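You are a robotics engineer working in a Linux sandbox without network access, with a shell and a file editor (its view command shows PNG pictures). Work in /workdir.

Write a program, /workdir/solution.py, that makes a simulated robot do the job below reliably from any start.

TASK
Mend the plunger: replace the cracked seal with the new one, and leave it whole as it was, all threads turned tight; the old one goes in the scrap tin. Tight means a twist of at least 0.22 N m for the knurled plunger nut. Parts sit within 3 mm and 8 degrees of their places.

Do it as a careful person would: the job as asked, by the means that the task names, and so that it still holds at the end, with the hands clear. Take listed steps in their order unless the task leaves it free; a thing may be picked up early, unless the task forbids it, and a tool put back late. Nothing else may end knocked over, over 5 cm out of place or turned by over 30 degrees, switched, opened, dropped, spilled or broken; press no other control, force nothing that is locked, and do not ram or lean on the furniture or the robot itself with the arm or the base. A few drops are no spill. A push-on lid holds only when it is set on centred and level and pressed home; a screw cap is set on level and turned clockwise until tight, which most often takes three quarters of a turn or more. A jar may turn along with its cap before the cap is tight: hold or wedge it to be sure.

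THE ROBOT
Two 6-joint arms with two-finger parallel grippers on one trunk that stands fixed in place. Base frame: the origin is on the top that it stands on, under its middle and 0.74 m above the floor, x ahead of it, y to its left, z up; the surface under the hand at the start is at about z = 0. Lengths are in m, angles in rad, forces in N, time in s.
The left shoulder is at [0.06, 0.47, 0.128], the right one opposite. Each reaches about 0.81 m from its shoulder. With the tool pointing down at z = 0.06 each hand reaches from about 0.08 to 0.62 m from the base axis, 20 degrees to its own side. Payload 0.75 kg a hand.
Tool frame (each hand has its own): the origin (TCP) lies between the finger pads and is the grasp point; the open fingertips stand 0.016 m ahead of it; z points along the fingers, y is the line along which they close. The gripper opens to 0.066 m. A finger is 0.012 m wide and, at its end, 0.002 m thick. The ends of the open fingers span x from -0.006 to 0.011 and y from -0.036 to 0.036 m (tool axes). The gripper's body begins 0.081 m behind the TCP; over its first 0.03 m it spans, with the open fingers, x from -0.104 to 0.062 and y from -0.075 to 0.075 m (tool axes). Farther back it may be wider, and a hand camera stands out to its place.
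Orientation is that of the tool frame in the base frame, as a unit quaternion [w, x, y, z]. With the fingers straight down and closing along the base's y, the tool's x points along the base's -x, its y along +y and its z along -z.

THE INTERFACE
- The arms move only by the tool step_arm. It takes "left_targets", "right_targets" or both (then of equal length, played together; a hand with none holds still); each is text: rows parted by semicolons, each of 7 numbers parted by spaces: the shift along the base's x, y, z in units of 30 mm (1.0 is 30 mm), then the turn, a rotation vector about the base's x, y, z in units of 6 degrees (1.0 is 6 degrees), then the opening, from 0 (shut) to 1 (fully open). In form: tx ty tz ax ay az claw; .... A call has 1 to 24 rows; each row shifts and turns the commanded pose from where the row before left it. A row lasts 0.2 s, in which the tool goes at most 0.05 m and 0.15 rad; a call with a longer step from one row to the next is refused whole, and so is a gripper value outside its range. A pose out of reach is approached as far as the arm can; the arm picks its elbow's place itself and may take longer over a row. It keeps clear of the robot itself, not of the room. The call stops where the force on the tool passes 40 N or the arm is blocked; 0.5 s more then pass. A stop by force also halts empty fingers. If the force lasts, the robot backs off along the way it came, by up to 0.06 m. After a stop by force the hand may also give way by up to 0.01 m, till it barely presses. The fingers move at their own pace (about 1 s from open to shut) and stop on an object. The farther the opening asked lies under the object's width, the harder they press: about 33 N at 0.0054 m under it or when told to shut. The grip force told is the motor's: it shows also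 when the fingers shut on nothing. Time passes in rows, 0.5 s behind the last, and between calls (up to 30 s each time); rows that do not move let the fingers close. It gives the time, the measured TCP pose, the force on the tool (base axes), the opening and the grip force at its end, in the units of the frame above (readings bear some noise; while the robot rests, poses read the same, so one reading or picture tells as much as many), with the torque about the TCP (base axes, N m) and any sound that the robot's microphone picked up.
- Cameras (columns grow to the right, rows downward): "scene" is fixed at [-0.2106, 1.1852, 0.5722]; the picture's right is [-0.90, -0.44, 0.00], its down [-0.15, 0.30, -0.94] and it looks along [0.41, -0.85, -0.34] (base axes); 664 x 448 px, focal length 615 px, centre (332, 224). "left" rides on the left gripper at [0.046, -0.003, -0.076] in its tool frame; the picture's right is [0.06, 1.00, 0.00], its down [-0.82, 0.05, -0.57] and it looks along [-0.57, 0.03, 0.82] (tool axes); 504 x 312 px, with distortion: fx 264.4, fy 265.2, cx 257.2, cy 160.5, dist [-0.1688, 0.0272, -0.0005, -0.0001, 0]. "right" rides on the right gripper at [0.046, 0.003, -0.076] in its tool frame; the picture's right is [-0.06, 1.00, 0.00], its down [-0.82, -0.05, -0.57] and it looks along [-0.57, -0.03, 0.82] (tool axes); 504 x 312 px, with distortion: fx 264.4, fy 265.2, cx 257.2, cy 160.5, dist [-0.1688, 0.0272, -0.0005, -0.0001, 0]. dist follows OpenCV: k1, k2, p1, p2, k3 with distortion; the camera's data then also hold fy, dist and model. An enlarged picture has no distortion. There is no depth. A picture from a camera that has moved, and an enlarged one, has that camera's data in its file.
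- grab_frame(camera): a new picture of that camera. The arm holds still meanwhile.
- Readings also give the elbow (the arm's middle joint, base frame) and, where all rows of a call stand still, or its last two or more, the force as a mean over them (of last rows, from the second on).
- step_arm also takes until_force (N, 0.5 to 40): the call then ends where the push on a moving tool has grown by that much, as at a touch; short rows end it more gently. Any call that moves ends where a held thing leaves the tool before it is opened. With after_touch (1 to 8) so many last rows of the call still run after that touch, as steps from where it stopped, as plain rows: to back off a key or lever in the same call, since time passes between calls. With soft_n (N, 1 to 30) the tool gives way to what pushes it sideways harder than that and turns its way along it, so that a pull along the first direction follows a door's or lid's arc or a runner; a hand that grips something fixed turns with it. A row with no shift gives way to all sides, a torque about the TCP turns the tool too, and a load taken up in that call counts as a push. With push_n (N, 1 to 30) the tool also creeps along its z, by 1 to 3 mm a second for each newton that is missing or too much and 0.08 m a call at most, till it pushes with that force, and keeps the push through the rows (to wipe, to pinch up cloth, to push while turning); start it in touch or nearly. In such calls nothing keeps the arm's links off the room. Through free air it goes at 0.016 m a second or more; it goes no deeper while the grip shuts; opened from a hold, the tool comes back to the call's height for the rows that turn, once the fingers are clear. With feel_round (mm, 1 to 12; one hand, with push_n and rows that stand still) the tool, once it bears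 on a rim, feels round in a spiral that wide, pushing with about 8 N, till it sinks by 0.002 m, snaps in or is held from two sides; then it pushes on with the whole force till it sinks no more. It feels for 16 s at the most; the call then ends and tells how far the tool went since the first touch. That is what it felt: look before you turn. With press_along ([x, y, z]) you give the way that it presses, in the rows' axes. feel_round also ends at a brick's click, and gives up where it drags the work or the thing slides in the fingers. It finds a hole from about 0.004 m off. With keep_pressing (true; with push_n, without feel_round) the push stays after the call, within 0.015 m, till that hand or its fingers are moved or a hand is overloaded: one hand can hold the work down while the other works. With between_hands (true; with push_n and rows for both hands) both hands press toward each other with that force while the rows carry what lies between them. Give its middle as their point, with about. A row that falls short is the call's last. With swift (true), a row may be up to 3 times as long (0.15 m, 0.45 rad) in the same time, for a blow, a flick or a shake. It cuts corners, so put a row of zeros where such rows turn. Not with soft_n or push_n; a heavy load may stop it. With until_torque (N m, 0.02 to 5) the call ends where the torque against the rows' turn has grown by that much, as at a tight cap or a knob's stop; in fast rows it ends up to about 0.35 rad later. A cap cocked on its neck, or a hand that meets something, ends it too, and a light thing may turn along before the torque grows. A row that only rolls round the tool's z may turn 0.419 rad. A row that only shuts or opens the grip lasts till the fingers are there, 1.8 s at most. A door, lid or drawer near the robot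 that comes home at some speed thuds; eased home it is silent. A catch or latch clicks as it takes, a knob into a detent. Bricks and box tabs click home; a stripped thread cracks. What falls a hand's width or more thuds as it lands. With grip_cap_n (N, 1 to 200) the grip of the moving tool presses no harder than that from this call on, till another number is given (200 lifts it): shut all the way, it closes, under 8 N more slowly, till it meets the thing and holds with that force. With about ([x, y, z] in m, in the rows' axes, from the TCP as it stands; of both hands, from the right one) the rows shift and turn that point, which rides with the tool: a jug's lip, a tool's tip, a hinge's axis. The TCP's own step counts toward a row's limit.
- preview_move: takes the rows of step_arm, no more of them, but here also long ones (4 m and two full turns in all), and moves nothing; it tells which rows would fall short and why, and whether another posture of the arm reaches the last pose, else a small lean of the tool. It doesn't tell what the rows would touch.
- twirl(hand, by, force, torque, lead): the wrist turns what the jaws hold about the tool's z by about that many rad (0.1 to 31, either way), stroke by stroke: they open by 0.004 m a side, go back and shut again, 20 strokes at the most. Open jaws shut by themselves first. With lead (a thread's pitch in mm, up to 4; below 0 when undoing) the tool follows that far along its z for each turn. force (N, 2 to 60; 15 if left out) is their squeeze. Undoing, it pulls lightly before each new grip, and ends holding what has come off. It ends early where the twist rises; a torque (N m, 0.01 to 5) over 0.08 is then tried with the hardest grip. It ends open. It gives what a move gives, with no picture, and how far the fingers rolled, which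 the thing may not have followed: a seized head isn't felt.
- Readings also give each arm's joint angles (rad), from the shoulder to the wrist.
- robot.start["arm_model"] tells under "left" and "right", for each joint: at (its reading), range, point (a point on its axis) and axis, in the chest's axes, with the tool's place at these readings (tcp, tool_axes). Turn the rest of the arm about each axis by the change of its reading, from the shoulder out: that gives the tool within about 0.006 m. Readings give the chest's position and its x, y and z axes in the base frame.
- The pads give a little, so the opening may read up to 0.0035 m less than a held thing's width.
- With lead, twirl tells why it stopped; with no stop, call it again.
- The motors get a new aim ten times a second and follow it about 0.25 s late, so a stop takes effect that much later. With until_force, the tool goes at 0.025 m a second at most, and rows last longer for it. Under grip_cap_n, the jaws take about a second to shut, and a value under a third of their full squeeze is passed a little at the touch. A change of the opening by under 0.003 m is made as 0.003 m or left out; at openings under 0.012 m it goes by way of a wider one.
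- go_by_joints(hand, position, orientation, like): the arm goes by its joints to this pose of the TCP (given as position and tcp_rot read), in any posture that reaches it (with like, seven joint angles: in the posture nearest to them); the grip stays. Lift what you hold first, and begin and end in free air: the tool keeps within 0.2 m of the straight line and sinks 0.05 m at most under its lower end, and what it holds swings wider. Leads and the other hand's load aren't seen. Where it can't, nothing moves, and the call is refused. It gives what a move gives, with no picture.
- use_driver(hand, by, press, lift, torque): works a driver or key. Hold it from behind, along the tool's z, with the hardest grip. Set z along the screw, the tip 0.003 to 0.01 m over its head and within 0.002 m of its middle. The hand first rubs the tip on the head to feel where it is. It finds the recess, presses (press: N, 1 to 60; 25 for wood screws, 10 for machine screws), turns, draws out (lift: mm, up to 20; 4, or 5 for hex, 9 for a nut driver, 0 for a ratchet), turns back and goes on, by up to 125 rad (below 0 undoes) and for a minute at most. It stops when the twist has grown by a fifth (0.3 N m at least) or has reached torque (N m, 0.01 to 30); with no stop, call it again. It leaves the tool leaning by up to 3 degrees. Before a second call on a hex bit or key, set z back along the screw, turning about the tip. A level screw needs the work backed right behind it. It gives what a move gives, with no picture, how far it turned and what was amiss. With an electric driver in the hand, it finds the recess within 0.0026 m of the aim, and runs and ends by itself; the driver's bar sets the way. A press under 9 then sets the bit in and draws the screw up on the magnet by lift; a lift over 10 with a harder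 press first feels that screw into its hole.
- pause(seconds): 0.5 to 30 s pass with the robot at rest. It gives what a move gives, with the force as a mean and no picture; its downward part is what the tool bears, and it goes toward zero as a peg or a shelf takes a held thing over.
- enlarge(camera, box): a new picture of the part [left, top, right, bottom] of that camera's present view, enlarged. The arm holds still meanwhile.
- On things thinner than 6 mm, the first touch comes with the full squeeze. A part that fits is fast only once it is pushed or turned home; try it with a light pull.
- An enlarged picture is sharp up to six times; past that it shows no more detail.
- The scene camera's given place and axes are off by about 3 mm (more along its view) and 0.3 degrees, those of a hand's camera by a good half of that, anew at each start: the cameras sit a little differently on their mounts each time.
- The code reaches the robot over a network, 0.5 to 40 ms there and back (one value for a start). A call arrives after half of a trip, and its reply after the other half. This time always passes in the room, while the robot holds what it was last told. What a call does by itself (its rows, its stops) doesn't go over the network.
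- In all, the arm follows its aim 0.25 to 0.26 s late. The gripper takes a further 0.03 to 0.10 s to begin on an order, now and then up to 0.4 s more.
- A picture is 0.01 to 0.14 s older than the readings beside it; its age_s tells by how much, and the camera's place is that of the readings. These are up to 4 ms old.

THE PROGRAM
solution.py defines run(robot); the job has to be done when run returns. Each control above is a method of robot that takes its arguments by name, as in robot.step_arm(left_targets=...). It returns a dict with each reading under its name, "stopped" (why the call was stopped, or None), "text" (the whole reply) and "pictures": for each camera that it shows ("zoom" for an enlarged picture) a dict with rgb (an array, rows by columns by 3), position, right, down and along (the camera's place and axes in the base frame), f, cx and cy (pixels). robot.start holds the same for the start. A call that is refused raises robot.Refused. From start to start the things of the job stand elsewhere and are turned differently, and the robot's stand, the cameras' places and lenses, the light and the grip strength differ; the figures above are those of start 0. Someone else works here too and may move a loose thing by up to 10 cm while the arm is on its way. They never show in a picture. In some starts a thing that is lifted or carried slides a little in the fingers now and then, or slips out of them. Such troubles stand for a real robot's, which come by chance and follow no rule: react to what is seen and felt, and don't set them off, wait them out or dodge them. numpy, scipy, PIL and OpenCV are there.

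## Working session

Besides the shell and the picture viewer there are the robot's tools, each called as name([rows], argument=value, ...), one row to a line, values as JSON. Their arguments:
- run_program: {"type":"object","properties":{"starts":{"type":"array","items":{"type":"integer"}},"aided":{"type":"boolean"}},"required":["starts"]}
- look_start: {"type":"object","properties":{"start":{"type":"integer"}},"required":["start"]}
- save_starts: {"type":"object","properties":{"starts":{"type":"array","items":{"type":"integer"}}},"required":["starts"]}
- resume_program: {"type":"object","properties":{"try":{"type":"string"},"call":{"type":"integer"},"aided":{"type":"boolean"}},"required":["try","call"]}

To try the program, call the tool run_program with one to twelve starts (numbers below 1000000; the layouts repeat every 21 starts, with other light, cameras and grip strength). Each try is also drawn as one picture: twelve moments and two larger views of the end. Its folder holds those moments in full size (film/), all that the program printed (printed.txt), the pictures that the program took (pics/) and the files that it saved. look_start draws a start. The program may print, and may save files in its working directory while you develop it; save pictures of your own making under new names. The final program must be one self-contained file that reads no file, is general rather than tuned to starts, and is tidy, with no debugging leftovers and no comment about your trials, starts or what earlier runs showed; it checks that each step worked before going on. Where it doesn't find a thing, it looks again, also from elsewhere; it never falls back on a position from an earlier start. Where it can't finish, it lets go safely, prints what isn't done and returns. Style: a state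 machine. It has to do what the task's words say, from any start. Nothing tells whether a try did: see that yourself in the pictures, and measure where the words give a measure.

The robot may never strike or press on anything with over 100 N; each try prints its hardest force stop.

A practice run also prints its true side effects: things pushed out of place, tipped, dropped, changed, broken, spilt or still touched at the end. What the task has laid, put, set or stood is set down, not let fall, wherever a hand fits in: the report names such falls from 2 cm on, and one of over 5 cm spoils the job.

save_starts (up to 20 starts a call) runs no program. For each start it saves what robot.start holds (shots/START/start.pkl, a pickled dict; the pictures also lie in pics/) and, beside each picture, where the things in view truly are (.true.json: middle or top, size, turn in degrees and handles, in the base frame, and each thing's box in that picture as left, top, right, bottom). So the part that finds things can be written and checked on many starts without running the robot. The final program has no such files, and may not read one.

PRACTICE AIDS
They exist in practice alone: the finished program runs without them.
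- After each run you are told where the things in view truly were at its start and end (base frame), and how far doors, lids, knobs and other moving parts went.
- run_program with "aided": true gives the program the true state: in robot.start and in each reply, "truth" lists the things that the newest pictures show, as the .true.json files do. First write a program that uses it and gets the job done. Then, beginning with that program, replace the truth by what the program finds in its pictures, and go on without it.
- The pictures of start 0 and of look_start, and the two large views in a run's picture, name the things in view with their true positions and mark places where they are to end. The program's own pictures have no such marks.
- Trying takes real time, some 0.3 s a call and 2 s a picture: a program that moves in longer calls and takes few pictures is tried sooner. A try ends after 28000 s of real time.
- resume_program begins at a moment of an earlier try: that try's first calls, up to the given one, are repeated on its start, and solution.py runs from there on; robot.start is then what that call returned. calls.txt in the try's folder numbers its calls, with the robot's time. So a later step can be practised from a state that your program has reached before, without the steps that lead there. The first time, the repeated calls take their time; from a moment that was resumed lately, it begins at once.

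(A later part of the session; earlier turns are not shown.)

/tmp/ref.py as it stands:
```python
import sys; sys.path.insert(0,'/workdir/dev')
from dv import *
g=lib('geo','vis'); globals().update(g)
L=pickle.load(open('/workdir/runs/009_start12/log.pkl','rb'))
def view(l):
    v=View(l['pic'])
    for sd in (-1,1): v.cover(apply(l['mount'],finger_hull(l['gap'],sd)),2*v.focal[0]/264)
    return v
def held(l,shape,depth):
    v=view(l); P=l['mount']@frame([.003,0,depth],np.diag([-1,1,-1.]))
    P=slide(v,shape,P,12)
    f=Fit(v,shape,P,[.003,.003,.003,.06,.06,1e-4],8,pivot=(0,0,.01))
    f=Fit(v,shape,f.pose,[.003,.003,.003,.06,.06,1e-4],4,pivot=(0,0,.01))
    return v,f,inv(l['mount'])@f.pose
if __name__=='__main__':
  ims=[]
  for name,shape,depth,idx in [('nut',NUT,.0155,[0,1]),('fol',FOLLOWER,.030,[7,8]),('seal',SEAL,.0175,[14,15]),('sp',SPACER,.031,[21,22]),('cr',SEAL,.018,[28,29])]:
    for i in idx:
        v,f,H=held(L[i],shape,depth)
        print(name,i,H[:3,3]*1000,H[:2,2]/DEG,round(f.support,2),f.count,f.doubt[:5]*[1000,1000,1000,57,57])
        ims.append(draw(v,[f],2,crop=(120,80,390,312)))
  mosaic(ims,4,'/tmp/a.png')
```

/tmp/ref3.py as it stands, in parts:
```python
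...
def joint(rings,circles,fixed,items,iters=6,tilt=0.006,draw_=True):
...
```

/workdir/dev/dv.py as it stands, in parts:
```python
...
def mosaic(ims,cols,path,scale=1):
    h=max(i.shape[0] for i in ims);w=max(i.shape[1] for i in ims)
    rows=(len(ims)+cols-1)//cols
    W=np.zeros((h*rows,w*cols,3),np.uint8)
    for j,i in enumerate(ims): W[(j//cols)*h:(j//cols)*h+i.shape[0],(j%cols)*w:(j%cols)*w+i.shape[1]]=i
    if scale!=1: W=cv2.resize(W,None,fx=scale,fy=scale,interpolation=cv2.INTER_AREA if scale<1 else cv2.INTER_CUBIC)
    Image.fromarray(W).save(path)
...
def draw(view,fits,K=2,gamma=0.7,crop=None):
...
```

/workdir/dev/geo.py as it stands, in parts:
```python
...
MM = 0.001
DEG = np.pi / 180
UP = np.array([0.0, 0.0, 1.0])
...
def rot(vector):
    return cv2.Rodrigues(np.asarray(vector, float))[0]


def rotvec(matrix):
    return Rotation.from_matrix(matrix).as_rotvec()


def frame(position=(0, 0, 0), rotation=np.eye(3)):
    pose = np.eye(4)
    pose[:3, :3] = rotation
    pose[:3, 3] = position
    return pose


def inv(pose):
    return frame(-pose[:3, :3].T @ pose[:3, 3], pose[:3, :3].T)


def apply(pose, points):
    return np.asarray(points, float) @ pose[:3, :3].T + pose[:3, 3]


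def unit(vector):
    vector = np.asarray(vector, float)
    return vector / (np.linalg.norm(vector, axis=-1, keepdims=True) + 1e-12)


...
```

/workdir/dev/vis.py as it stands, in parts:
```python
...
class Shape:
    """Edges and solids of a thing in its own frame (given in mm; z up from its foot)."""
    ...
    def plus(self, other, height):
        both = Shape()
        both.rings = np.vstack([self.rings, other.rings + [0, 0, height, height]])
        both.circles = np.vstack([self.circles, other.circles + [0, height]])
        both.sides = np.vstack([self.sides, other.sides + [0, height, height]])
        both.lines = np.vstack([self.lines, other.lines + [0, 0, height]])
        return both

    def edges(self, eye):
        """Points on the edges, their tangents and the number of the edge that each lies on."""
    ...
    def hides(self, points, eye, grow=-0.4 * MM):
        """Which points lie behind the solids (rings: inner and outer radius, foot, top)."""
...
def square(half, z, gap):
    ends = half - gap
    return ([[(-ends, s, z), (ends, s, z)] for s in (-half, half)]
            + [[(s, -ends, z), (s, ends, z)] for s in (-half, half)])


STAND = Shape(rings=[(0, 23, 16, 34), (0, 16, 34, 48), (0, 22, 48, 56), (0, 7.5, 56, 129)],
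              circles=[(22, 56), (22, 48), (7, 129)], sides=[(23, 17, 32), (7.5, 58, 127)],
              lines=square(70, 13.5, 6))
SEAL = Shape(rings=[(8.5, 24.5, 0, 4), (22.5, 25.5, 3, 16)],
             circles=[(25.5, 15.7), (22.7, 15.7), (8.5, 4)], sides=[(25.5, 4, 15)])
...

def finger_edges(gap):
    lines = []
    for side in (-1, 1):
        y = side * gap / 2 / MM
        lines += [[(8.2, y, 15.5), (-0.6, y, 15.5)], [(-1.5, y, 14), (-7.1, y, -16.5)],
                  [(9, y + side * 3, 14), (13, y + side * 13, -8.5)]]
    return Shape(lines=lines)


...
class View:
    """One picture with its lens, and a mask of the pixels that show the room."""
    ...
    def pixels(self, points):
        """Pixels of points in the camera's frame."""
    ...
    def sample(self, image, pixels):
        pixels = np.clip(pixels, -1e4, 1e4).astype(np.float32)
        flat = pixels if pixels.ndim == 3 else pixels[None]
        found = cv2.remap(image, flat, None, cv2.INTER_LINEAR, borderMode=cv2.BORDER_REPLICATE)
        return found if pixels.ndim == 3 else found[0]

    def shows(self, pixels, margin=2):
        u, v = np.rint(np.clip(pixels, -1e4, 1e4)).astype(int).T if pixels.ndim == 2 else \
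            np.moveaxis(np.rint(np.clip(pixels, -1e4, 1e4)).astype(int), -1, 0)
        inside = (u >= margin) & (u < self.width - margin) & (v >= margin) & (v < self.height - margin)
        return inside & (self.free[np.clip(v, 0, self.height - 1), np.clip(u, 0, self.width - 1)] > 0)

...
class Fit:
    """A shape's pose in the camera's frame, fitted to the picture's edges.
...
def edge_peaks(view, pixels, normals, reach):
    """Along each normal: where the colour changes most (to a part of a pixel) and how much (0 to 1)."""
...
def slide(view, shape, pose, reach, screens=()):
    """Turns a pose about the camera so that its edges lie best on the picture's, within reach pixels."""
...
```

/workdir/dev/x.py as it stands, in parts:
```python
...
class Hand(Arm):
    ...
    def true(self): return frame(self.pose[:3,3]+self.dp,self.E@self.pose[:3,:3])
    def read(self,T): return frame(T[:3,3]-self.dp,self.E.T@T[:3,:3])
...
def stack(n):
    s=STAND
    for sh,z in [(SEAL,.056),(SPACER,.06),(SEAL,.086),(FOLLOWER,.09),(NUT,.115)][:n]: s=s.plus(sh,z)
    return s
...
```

View /tmp/a.png

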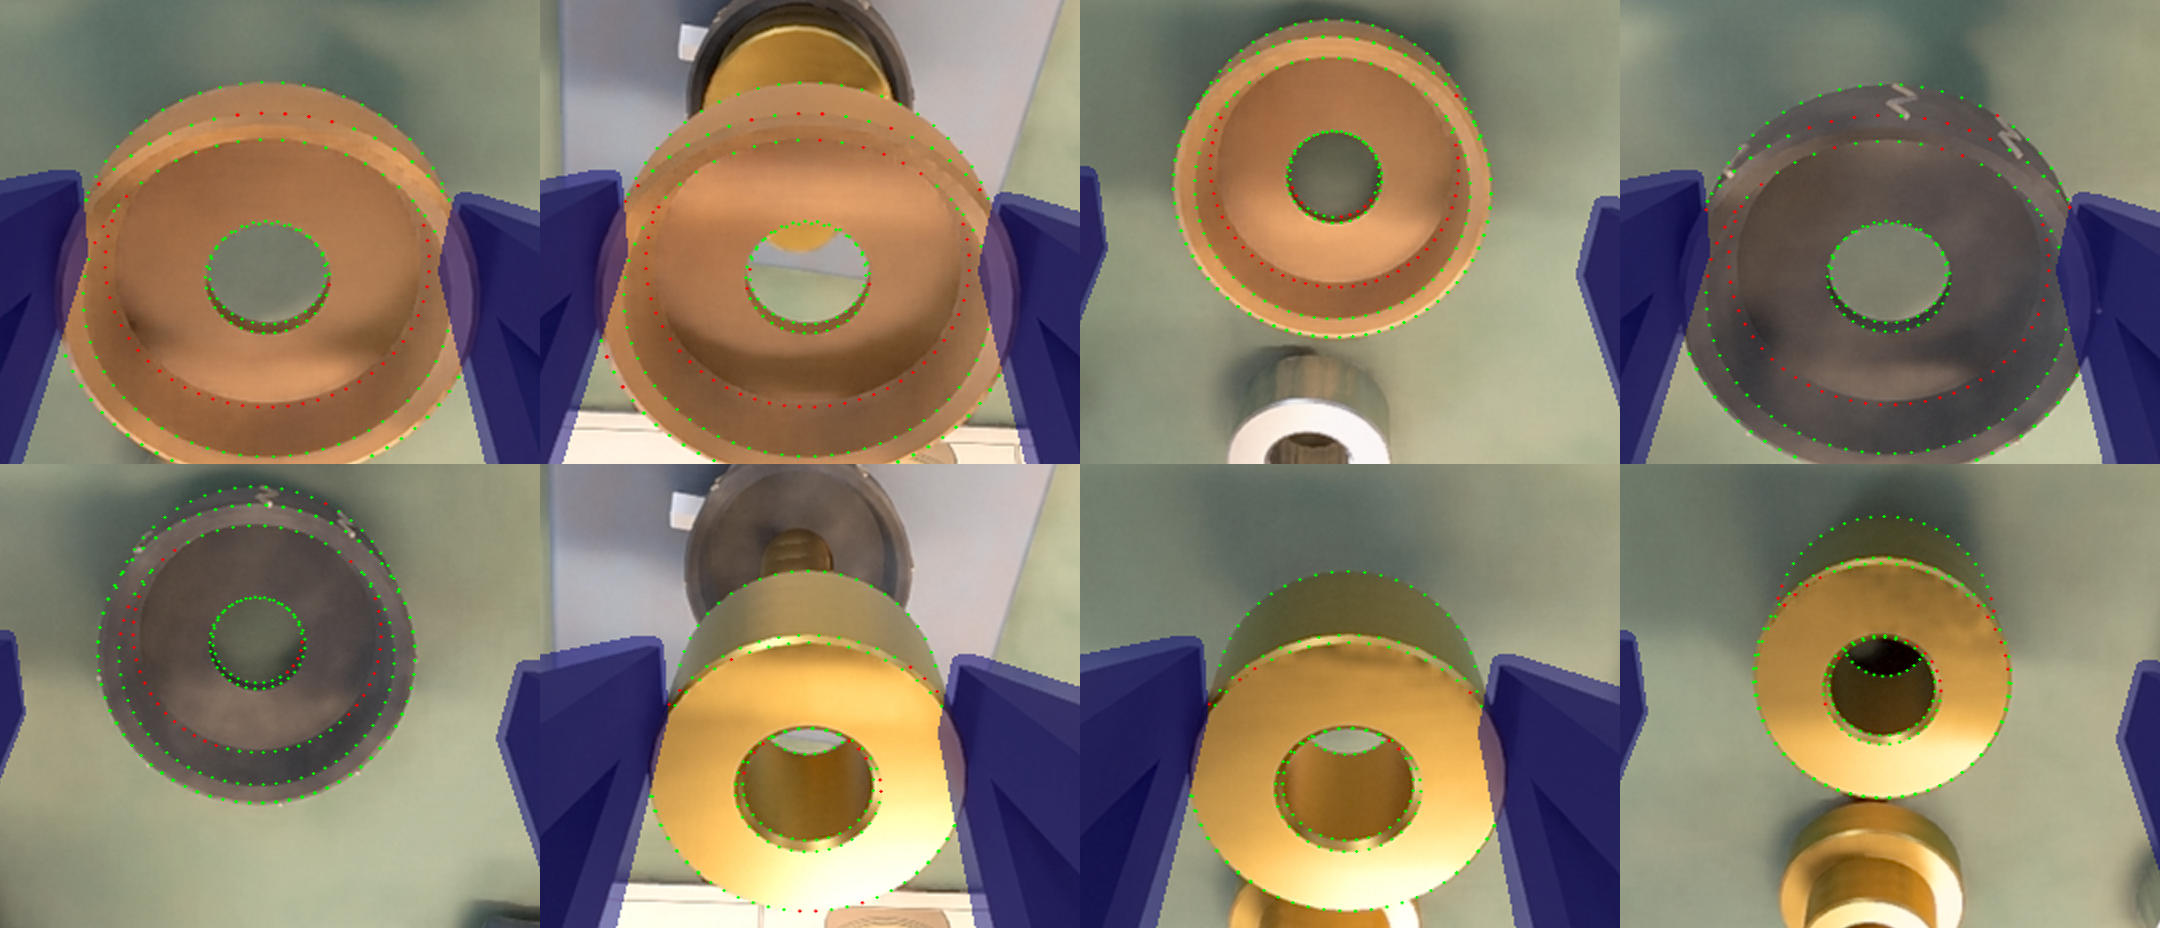

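```bash
cd /workdir; cat > /tmp/ref4.py <<'EOF'
from ref3 import *
ims=joint([(8.3,25,0,4),(22,25.2,3,14)],[(25.5,15.2),(22.36,14),(20.3,4),(8.3,4),(8.3,1),(25.4,3.3)],[(0,0),(3,1),(4,0)],
      [(15,(-.0027,0,.0165),1),(14,(-.0027,0,.0165),1),(16,(.184,.1686,0.001),0),(29,(-.003,0,.0175),1),(30,(.2425,.011,0),0)])[::2]
ims+=joint([(8.3,20,0,26)],[(20,25.1),(20,.5),(9.1,26),(8.3,25),(8.3,.8)],[(0,0),(2,1),(1,0),(4,0)],[(21,(-.0045,0,.0294),1),(22,(-.0045,0,.0294),1),(23,(.184,.088,0.001),0)])[:0]
ims+=joint([(8.3,20,0,10),(8.3,14,10,25)],[(20,9.5),(20,.5),(14,24.5),(8.3,25),(8.3,.8),(14,10)],[(0,0),(3,1),(1,0),(4,0)],[(7,(-.0012,0,.0309),1),(8,(-.0012,0,.0309),1),(9,(.243,.088,0.001),0)])
ims+=joint([(8.2,17,0,16)],[(17,15),(17,.8),(9.4,16),(8.2,14.8),(8.2,1.2)],[(0,0),(2,1),(1,0),(4,0)],[(0,(-.003,0,.0105),1),(1,(-.003,0,.0105),1),(2,(.242,.167,0.001),0)],tilt=0.03)
mosaic(ims,3,'/tmp/a.png')
EOF
cd /tmp; python3 /tmp/ref4.py 2>&1 | sed 's/np.float64//g'
```

```text
[[25.5, 15.36], [22.37, 14.06], [20.45, 4.1], [8.29, 4.0], [8.3, 1.23], [25.49, 3.39]]
15 [-2.72  0.35 16.59] [-0.47  0.74] 0.92 214 [(0.8), (0.9), (0.9), (1.0), (1.0), (1.0)]
14 [-2.81  0.36 16.78] [-0.06 -0.13] 0.9 215 [(0.8), (0.9), (0.9), (0.9), (1.0), (1.0)]
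16 [184.03 168.55   0.87] [-0.01 -0.24] 0.93 259 [(1.0), (1.0), (0.9), (1.0), (0.7), (1.0)]
29 [-3.24  0.55 17.8 ] [-0.42 -0.92] 0.85 217 [(0.7), (0.8), (0.7), (1.0), (1.0), (1.0)]
30 [242.74  11.15  -0.19] [ 0.1  -0.54] 0.93 258 [(1.0), (0.9), (0.8), (1.0), (0.9), (0.9)]
[[20.0, 24.81], [20.0, 0.04], [9.11, 26.0], [8.26, 24.59], [8.3, 0.95]]
21 [-4.52  0.42 29.25] [ 0.37 -0.42] 0.89 115 [(0.8), (1.0), (0.9), (0.8), (1.0)]
22 [-4.6   0.47 29.3 ] [-0.64  0.29] 0.96 114 [(0.9), (1.0), (1.0), (0.9), (1.0)]
23 [184.37  88.09   0.93] [0.3  0.11] 0.92 143 [(1.0), (0.8), (0.8), (1.0), (1.0)]
[[20.0, 10.12], [20.0, 0.62], [13.84, 24.11], [8.12, 25.0], [8.3, 1.11], [13.89, 11.7]]
7 [-0.92  0.3  29.36] [ 0.13 -0.6 ] 0.96 116 [(0.9), (1.0), (0.8), (1.0), (0.9), (1.0)]
8 [-1.01  0.36 29.49] [-0.15 -1.51] 0.96 117 [(0.9), (0.9), (0.9), (1.0), (1.0), (0.9)]
9 [241.72  88.45   1.54] [ 0.07 -0.07] 0.9 164 [(1.0), (0.7), (0.9), (1.0), (1.0), (0.8)]
[[17.0, 15.55], [17.0, -0.45], [9.3, 16.0], [8.36, 14.55], [8.2, 1.45]]
0 [0.03 0.16 9.44] [-0.17  0.25] 0.96 115 [(1.0), (0.9), (0.9), (1.0), (1.0)]
1 [-0.07  0.14  9.57] [-0.38  1.09] 0.95 114 [(1.0), (0.9), (0.9), (1.0), (1.0)]
2 [241.47 167.34  -0.4 ] [-0.11  0.2 ] 0.87 146 [(1.0), (0.5), (0.8), (1.0), (1.0)]
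```

View /tmp/a.png

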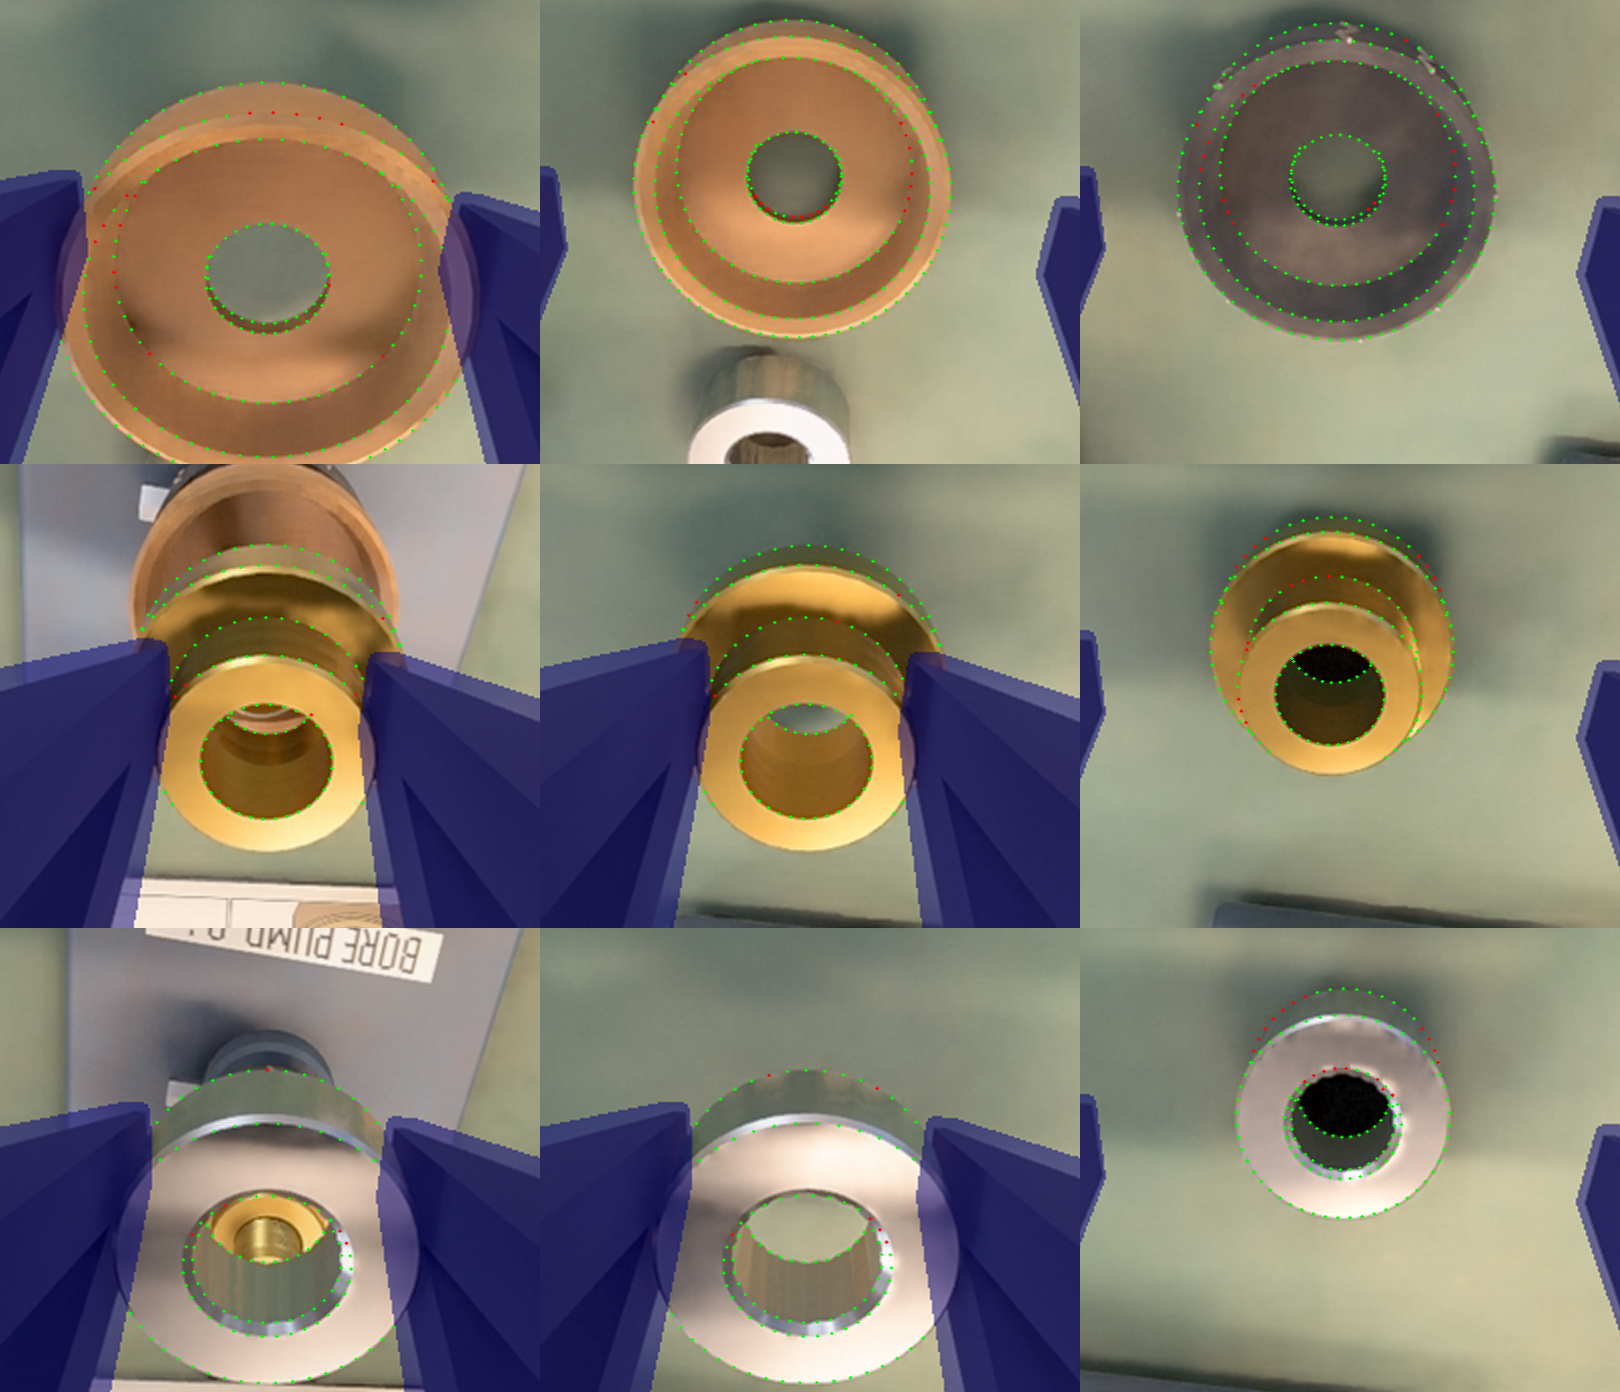

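```bash
cd /workdir; python3 - <<'EOF'
import re
s=open('dev/vis.py').read()
a=s.index('SEAL = Shape('); b=s.index('def finger_edges')
s=s[:a]+'''SEAL = Shape(rings=[(8.3, 25, 0, 4), (22, 25.2, 3, 14)],
             circles=[(25.5, 15.3), (22.4, 14), (20.5, 4), (8.3, 4), (8.3, 1.2), (25.5, 3.4)])
SPACER = Shape(rings=[(8.3, 19.5, 0, 25.5)],
               circles=[(20, 25.1), (20, 0.3), (9.1, 26), (8.3, 24.7), (8.3, 1)], sides=[(20, 2, 24)])
FOLLOWER = Shape(rings=[(8.3, 19.7, 0, 10), (8.3, 13.7, 10, 24.6)],
                 circles=[(20, 9.7), (20, 0.3), (14, 24.5), (8.3, 25), (8.3, 1)], sides=[(14, 12, 24)])
NUT = Shape(rings=[(8.3, 16.6, 0, 15.6)],
            circles=[(17, 15.5), (17, 0), (9.3, 16), (8.3, 14.6), (8.3, 1.4)], sides=[(17, 2, 14)])


'''+s[b:]
open('dev/vis.py','w').write(s)
EOF
cat > /tmp/ref5.py <<'EOF'
from ref3 import *
W=frame([.378,.128,0],rot(UP*-96*DEG))
l=L[31]; v=view(l); T=frame(l['pose'][:3,3]+l['dp'],l['E']@l['pose'][:3,:3])
f=Fit(v,STAND,l['mount']@inv(T)@W,[.003]*3+[.02]*3,6,pivot=(0,0,.1))
im=draw(v,[f],4,gamma=.8,crop=(130,20,400,305))
# rectified plate at z=16
gx,gy=np.meshgrid(np.arange(-85,85,.15),np.arange(85,-85,-.15)); P=np.stack([gx,gy,0*gx+16],-1)*MM
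r=v.sample(v.rgb,v.pixels(apply(f.pose,P))).copy()
for k in range(-80,81,10):
    u=int((k+85)/.15); r[:12,u]=255; r[u,:12]=255
mosaic([im,r],2,'/tmp/a.png')
EOF
cd /tmp; python3 ref5.py; cd /workdir; ls shots/3/pics; cat shots/3/pics/*left.true.json | head -c 900
```

```text
000_left.json
000_left.png
000_left.true.json
000_right.json
000_right.png
000_right.true.json
000_scene.json
000_scene.png
000_scene.true.json
{"time_s": 0.0, "things": [{"name": "plunger stand", "centre": [0.403, 0.125, 0.065], "size": [0.14, 0.14, 0.129], "yaw": -84.0, "tilt": 0, "foot_top_z": [0.0, 0.129], "box": [149, 34, 262, 138]}, {"name": "seal", "centre": [0.389, 0.424, 0.017], "size": [0.051, 0.051, 0.016], "yaw": 136.0, "tilt": 0, "foot_top_z": [0.009, 0.025], "box": [390, 93, 425, 127]}, {"name": "brass spacer", "centre": [0.403, 0.125, 0.073], "size": [0.04, 0.04, 0.026], "yaw": -84.0, "tilt": 0, "foot_top_z": [0.06, 0.086], "box": [190, 90, 221, 106]}, {"name": "seal", "centre": [0.403, 0.125, 0.094], "size": [0.051, 0.051, 0.016], "yaw": -84.0, "tilt": 0, "foot_top_z": [0.086, 0.102], "box": [176, 94, 223, 138]}, {"name": "brass follower", "centre": [0.403, 0.125, 0.102], "size": [0.04, 0.04, 0.025], "yaw": -84.0, "tilt": 0, "foot_top_z": [0.09, 0.115], "box": [180, 100, 219, 130]}, {"name": "knurled plunger nut"
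```

View /tmp/a.png

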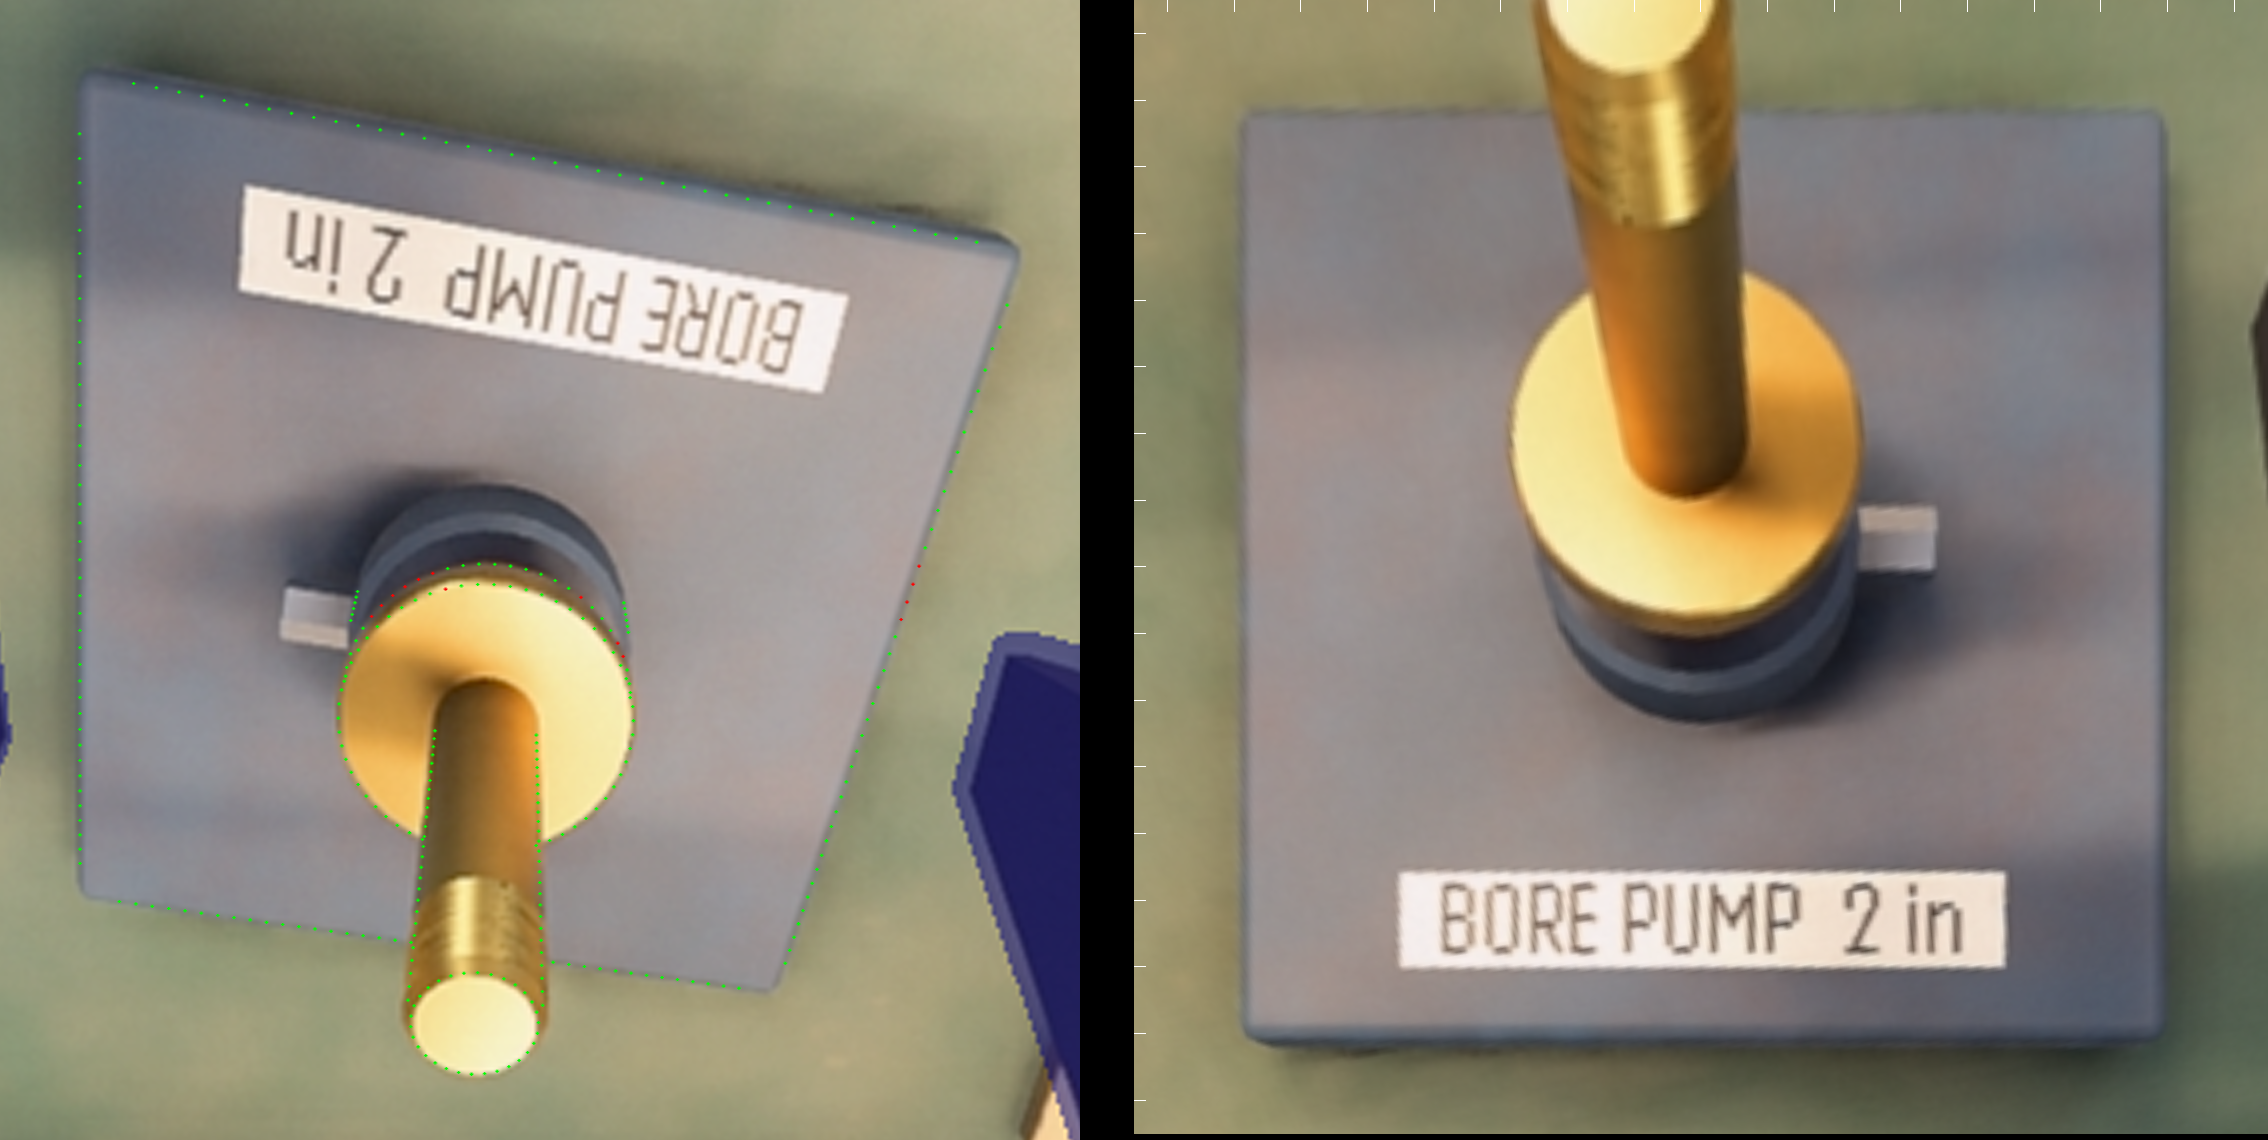

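```bash
cat > /tmp/ref6.py <<'EOF'
from ref3 import *
import json
ims=[]
def stack(n):
    s=STAND
    for sh,z in [(SEAL,.056),(SPACER,.06),(SEAL,.086),(FOLLOWER,.09),(NUT,.115)][:n]: s=s.plus(sh,z)
    return s
for k in range(21):
    S=pickle.load(open(f'/workdir/shots/{k}/start.pkl','rb')); t=[t for t in json.load(open(f'/workdir/shots/{k}/pics/000_left.true.json'))['things'] if t['name']=='plunger stand'][0]
    v=View(S['pictures']['left']); W=frame([*t['centre'][:2],0],rot(UP*t['yaw']*DEG))
    P=slide(v,stack(5),inv(v.pose)@W,30); f=Fit(v,stack(5),P,[.01]*3+[.06]*3,6,pivot=(0,0,.06)); f=Fit(v,stack(5),f.pose,[.01]*3+[.06]*3,3,pivot=(0,0,.06))
    gx,gy=np.meshgrid(np.arange(-85,85,.6),np.arange(85,-85,-.6)); P=np.stack([gx,gy,0*gx+15],-1)*MM
    r=v.sample(v.rgb,v.pixels(apply(f.pose,P))).copy()
    for x in (-45,45): r[:,int((x+85)/.6)][::4]=(255,0,0)
    for y in (-46,-60): r[int((85-y)/.6)][::4]=(255,0,0)
    ims.append(r)
mosaic(ims,7,'/tmp/a.png')
EOF
cd /tmp; python3 ref6.py
```

```text
(no output)
```

View /tmp/a.png

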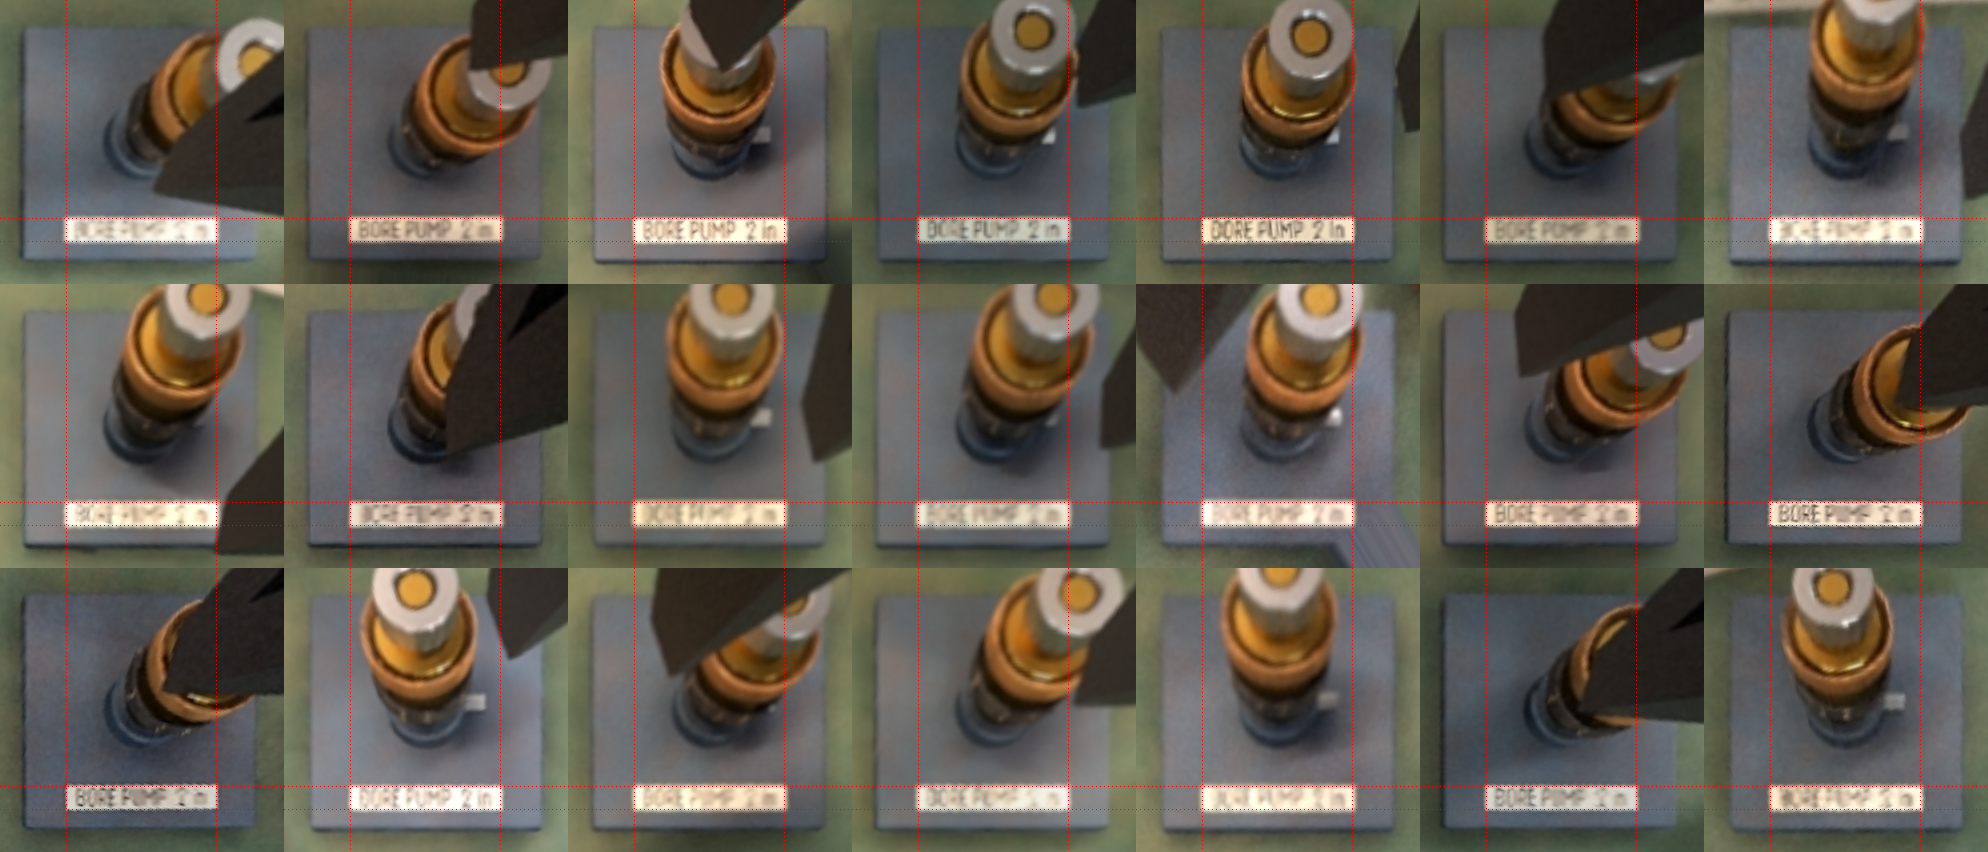

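```bash
cat > /tmp/ref7.py <<'EOF'
from ref3 import *
names='half zplate lx ly0 ly1 lz rod topr topz flr flz flz0 colr colz0 thr'.split()
p0=np.array([70,13.5,45.3,46,60.3,15,8,7,129,22,56,48,23,16,8.]); sd=np.array([.3,3,1,1,1,2,.5,.5,.05,1,.5,1,1,2,.5])
def mk(p,n):
    half,zp,lx,ly0,ly1,lz,rod,topr,topz,flr,flz,flz0,colr,colz0,thr=p
    s=Shape(rings=[(0, 23, 16, 34), (0, 16, 34, 48), (0, 21.5, 48.5, 55.5), (0, 7.7, 56, 128.3)],circles=[(flr,flz),(flr,flz0),(topr,topz),(colr,colz0)],sides=[(colr,17,32),(rod,58.1,108),(thr,113,127)],
      lines=square(half,zp,6)+[[(-44,-y,lz),(44,-y,lz)] for y in (ly0,ly1)]+[[(x,-47,lz),(x,-59,lz)] for x in (-lx,lx)])
    for sh,z in [(SEAL,.056),(SPACER,.06),(SEAL,.086),(FOLLOWER,.091),(NUT,.115)][:n]: s=s.plus(sh,z)
    return s
items=[(3,4),(4,4),(5,4),(10,3),(11,3),(12,3),(17,2),(18,2),(19,2),(24,1),(25,1),(26,1),(31,0)]
W=frame([.378,.128,0],rot(UP*-96*DEG)); V=[view(L[i]) for i,_ in items]
p=p0.copy(); P=[]
for (i,n),v in zip(items,V):
    l=L[i]; T=frame(l['pose'][:3,3]+l['dp'],l['E']@l['pose'][:3,:3]); P.append(Fit(v,mk(p,n),l['mount']@inv(T)@W,[.003]*3+[.02]*3,6,pivot=(0,0,.1)).pose)
def err(l,Pk):
    T=W@inv(Pk)@l['mount']; return np.r_[(T[:3,3]-l['pose'][:3,3])*1000,rotvec(T[:3,:3]@l['pose'][:3,:3].T)/DEG]
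N=len(p)
for it in range(6):
    A=[];b=[]; M=N+6*len(items)+6
    for k,((i,n),v,Pk) in enumerate(zip(items,V,P)):
        sh=mk(p,n); eye=inv(Pk)[:3,3]; pts,tan,num=sh.edges(eye); pl=apply(Pk,pts); pix=v.pixels(pl)
        keep=v.shows(pix)&~sh.hides(pts,eye); nrm=unit(v.pixels(apply(Pk,pts+tan*1e-4))-pix)[:,::-1]*[1,-1]
        w=[2,1.5,1.2,1,1,1][it]; off,st=edge_peaks(v,pix[keep],nrm[keep],2*w); lk=st*np.exp(-.5*(off/w)**2); bb=lk.argmax(1); r=np.arange(len(bb)); wt=np.sqrt(lk[r,bb])/1.0
        J=np.zeros((keep.sum(),M))
        for j in range(N):
            q=p.copy(); q[j]+=1e-4; pp=mk(q,n).edges(eye)[0]
            if len(pp)!=len(pts): q[j]-=2e-4; pp=mk(q,n).edges(eye)[0]
            J[:,j]=(((v.pixels(apply(Pk,pp))-pix)*nrm).sum(1)/(q[j]-p[j]))[keep]
        Je=np.zeros((6,M)); e0=err(L[i],Pk)
        for j in range(6):
            d=np.eye(6)[j]*1e-6; Q=Pk@frame(d[:3],rot(d[3:])); J[:,N+6*k+j]=(((v.pixels(apply(Q,pts))-pix)*nrm).sum(1)/1e-3)[keep]; Je[:,N+6*k+j]=(err(L[i],Q)-e0)/1e-3
        A.append(J*wt[:,None]); b.append(off[r,bb]*wt)
        Je[:,-6:]=-np.eye(6); s=np.array([.4,.4,.25,.15,.15,.15]); A.append(Je/s[:,None]); b.append(-e0/s)
    A.append(np.eye(N,M)/sd[:,None]); b.append((p0-p)/sd)
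    x=np.linalg.lstsq(np.vstack(A),np.concatenate(b),rcond=None)[0]; p+=x[:N]
    P=[Pk@frame(d[:3]*1e-3,rot(d[3:]*1e-3)) for Pk,d in zip(P,x[N:-6].reshape(-1,6))]
print(dict(zip(names,p.round(2).tolist()))); print(x[-6:])
ims=[]
for (i,n),v,Pk in zip(items,V,P):
    f=Fit(v,mk(p,n),Pk,[.01]*3+[.06]*3,4,pivot=(0,0,.1)); print(i,n,err(L[i],f.pose),round(f.support,2))
    if i in (3,12,18,31): ims.append(draw(v,[f],2))
mosaic(ims,2,'/tmp/a.png')
EOF
cd /tmp; python3 ref7.py
```

```text
{'half': 69.39, 'zplate': 13.59, 'lx': 45.1, 'ly0': 45.16, 'ly1': 59.49, 'lz': 15.58, 'rod': 7.78, 'topr': 6.69, 'topz': 128.99, 'flr': 21.73, 'flz': 55.59, 'flz0': 48.33, 'colr': 23.16, 'colz0': 15.93, 'thr': 7.94}
[ 0.41  0.05  0.28  0.44 -0.04 -3.42]
3 4 [ 0.47  0.03  0.88  0.46 -0.11 -3.29] 0.93
4 4 [ 0.56  0.03  0.37  0.38 -0.03 -3.43] 0.87
5 4 [ 0.25 -0.13  0.11  0.53  0.04 -3.5 ] 0.9
10 3 [ 0.37  0.21  0.89  0.43 -0.1  -3.36] 0.92
11 3 [ 0.31 -0.17 -0.03  0.49  0.03 -3.34] 0.87
12 3 [ 0.32 -0.36 -0.07  0.6  -0.1  -3.52] 0.87
17 2 [ 0.3   0.76  0.41  0.45 -0.04 -3.27] 0.94
18 2 [ 0.41  0.57  0.23  0.39 -0.1  -3.22] 0.9
19 2 [ 0.47  0.26  0.06  0.14 -0.01 -3.54] 0.89
24 1 [ 0.42  0.09  0.84  0.48 -0.01 -3.49] 0.96
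25 1 [ 0.18 -0.22  0.33  0.33 -0.11 -3.31] 0.85
26 1 [ 0.32 -0.85  0.05  0.65 -0.04 -3.63] 0.88
31 0 [ 0.42  0.67  0.72  0.34 -0.09 -3.42] 0.98
```

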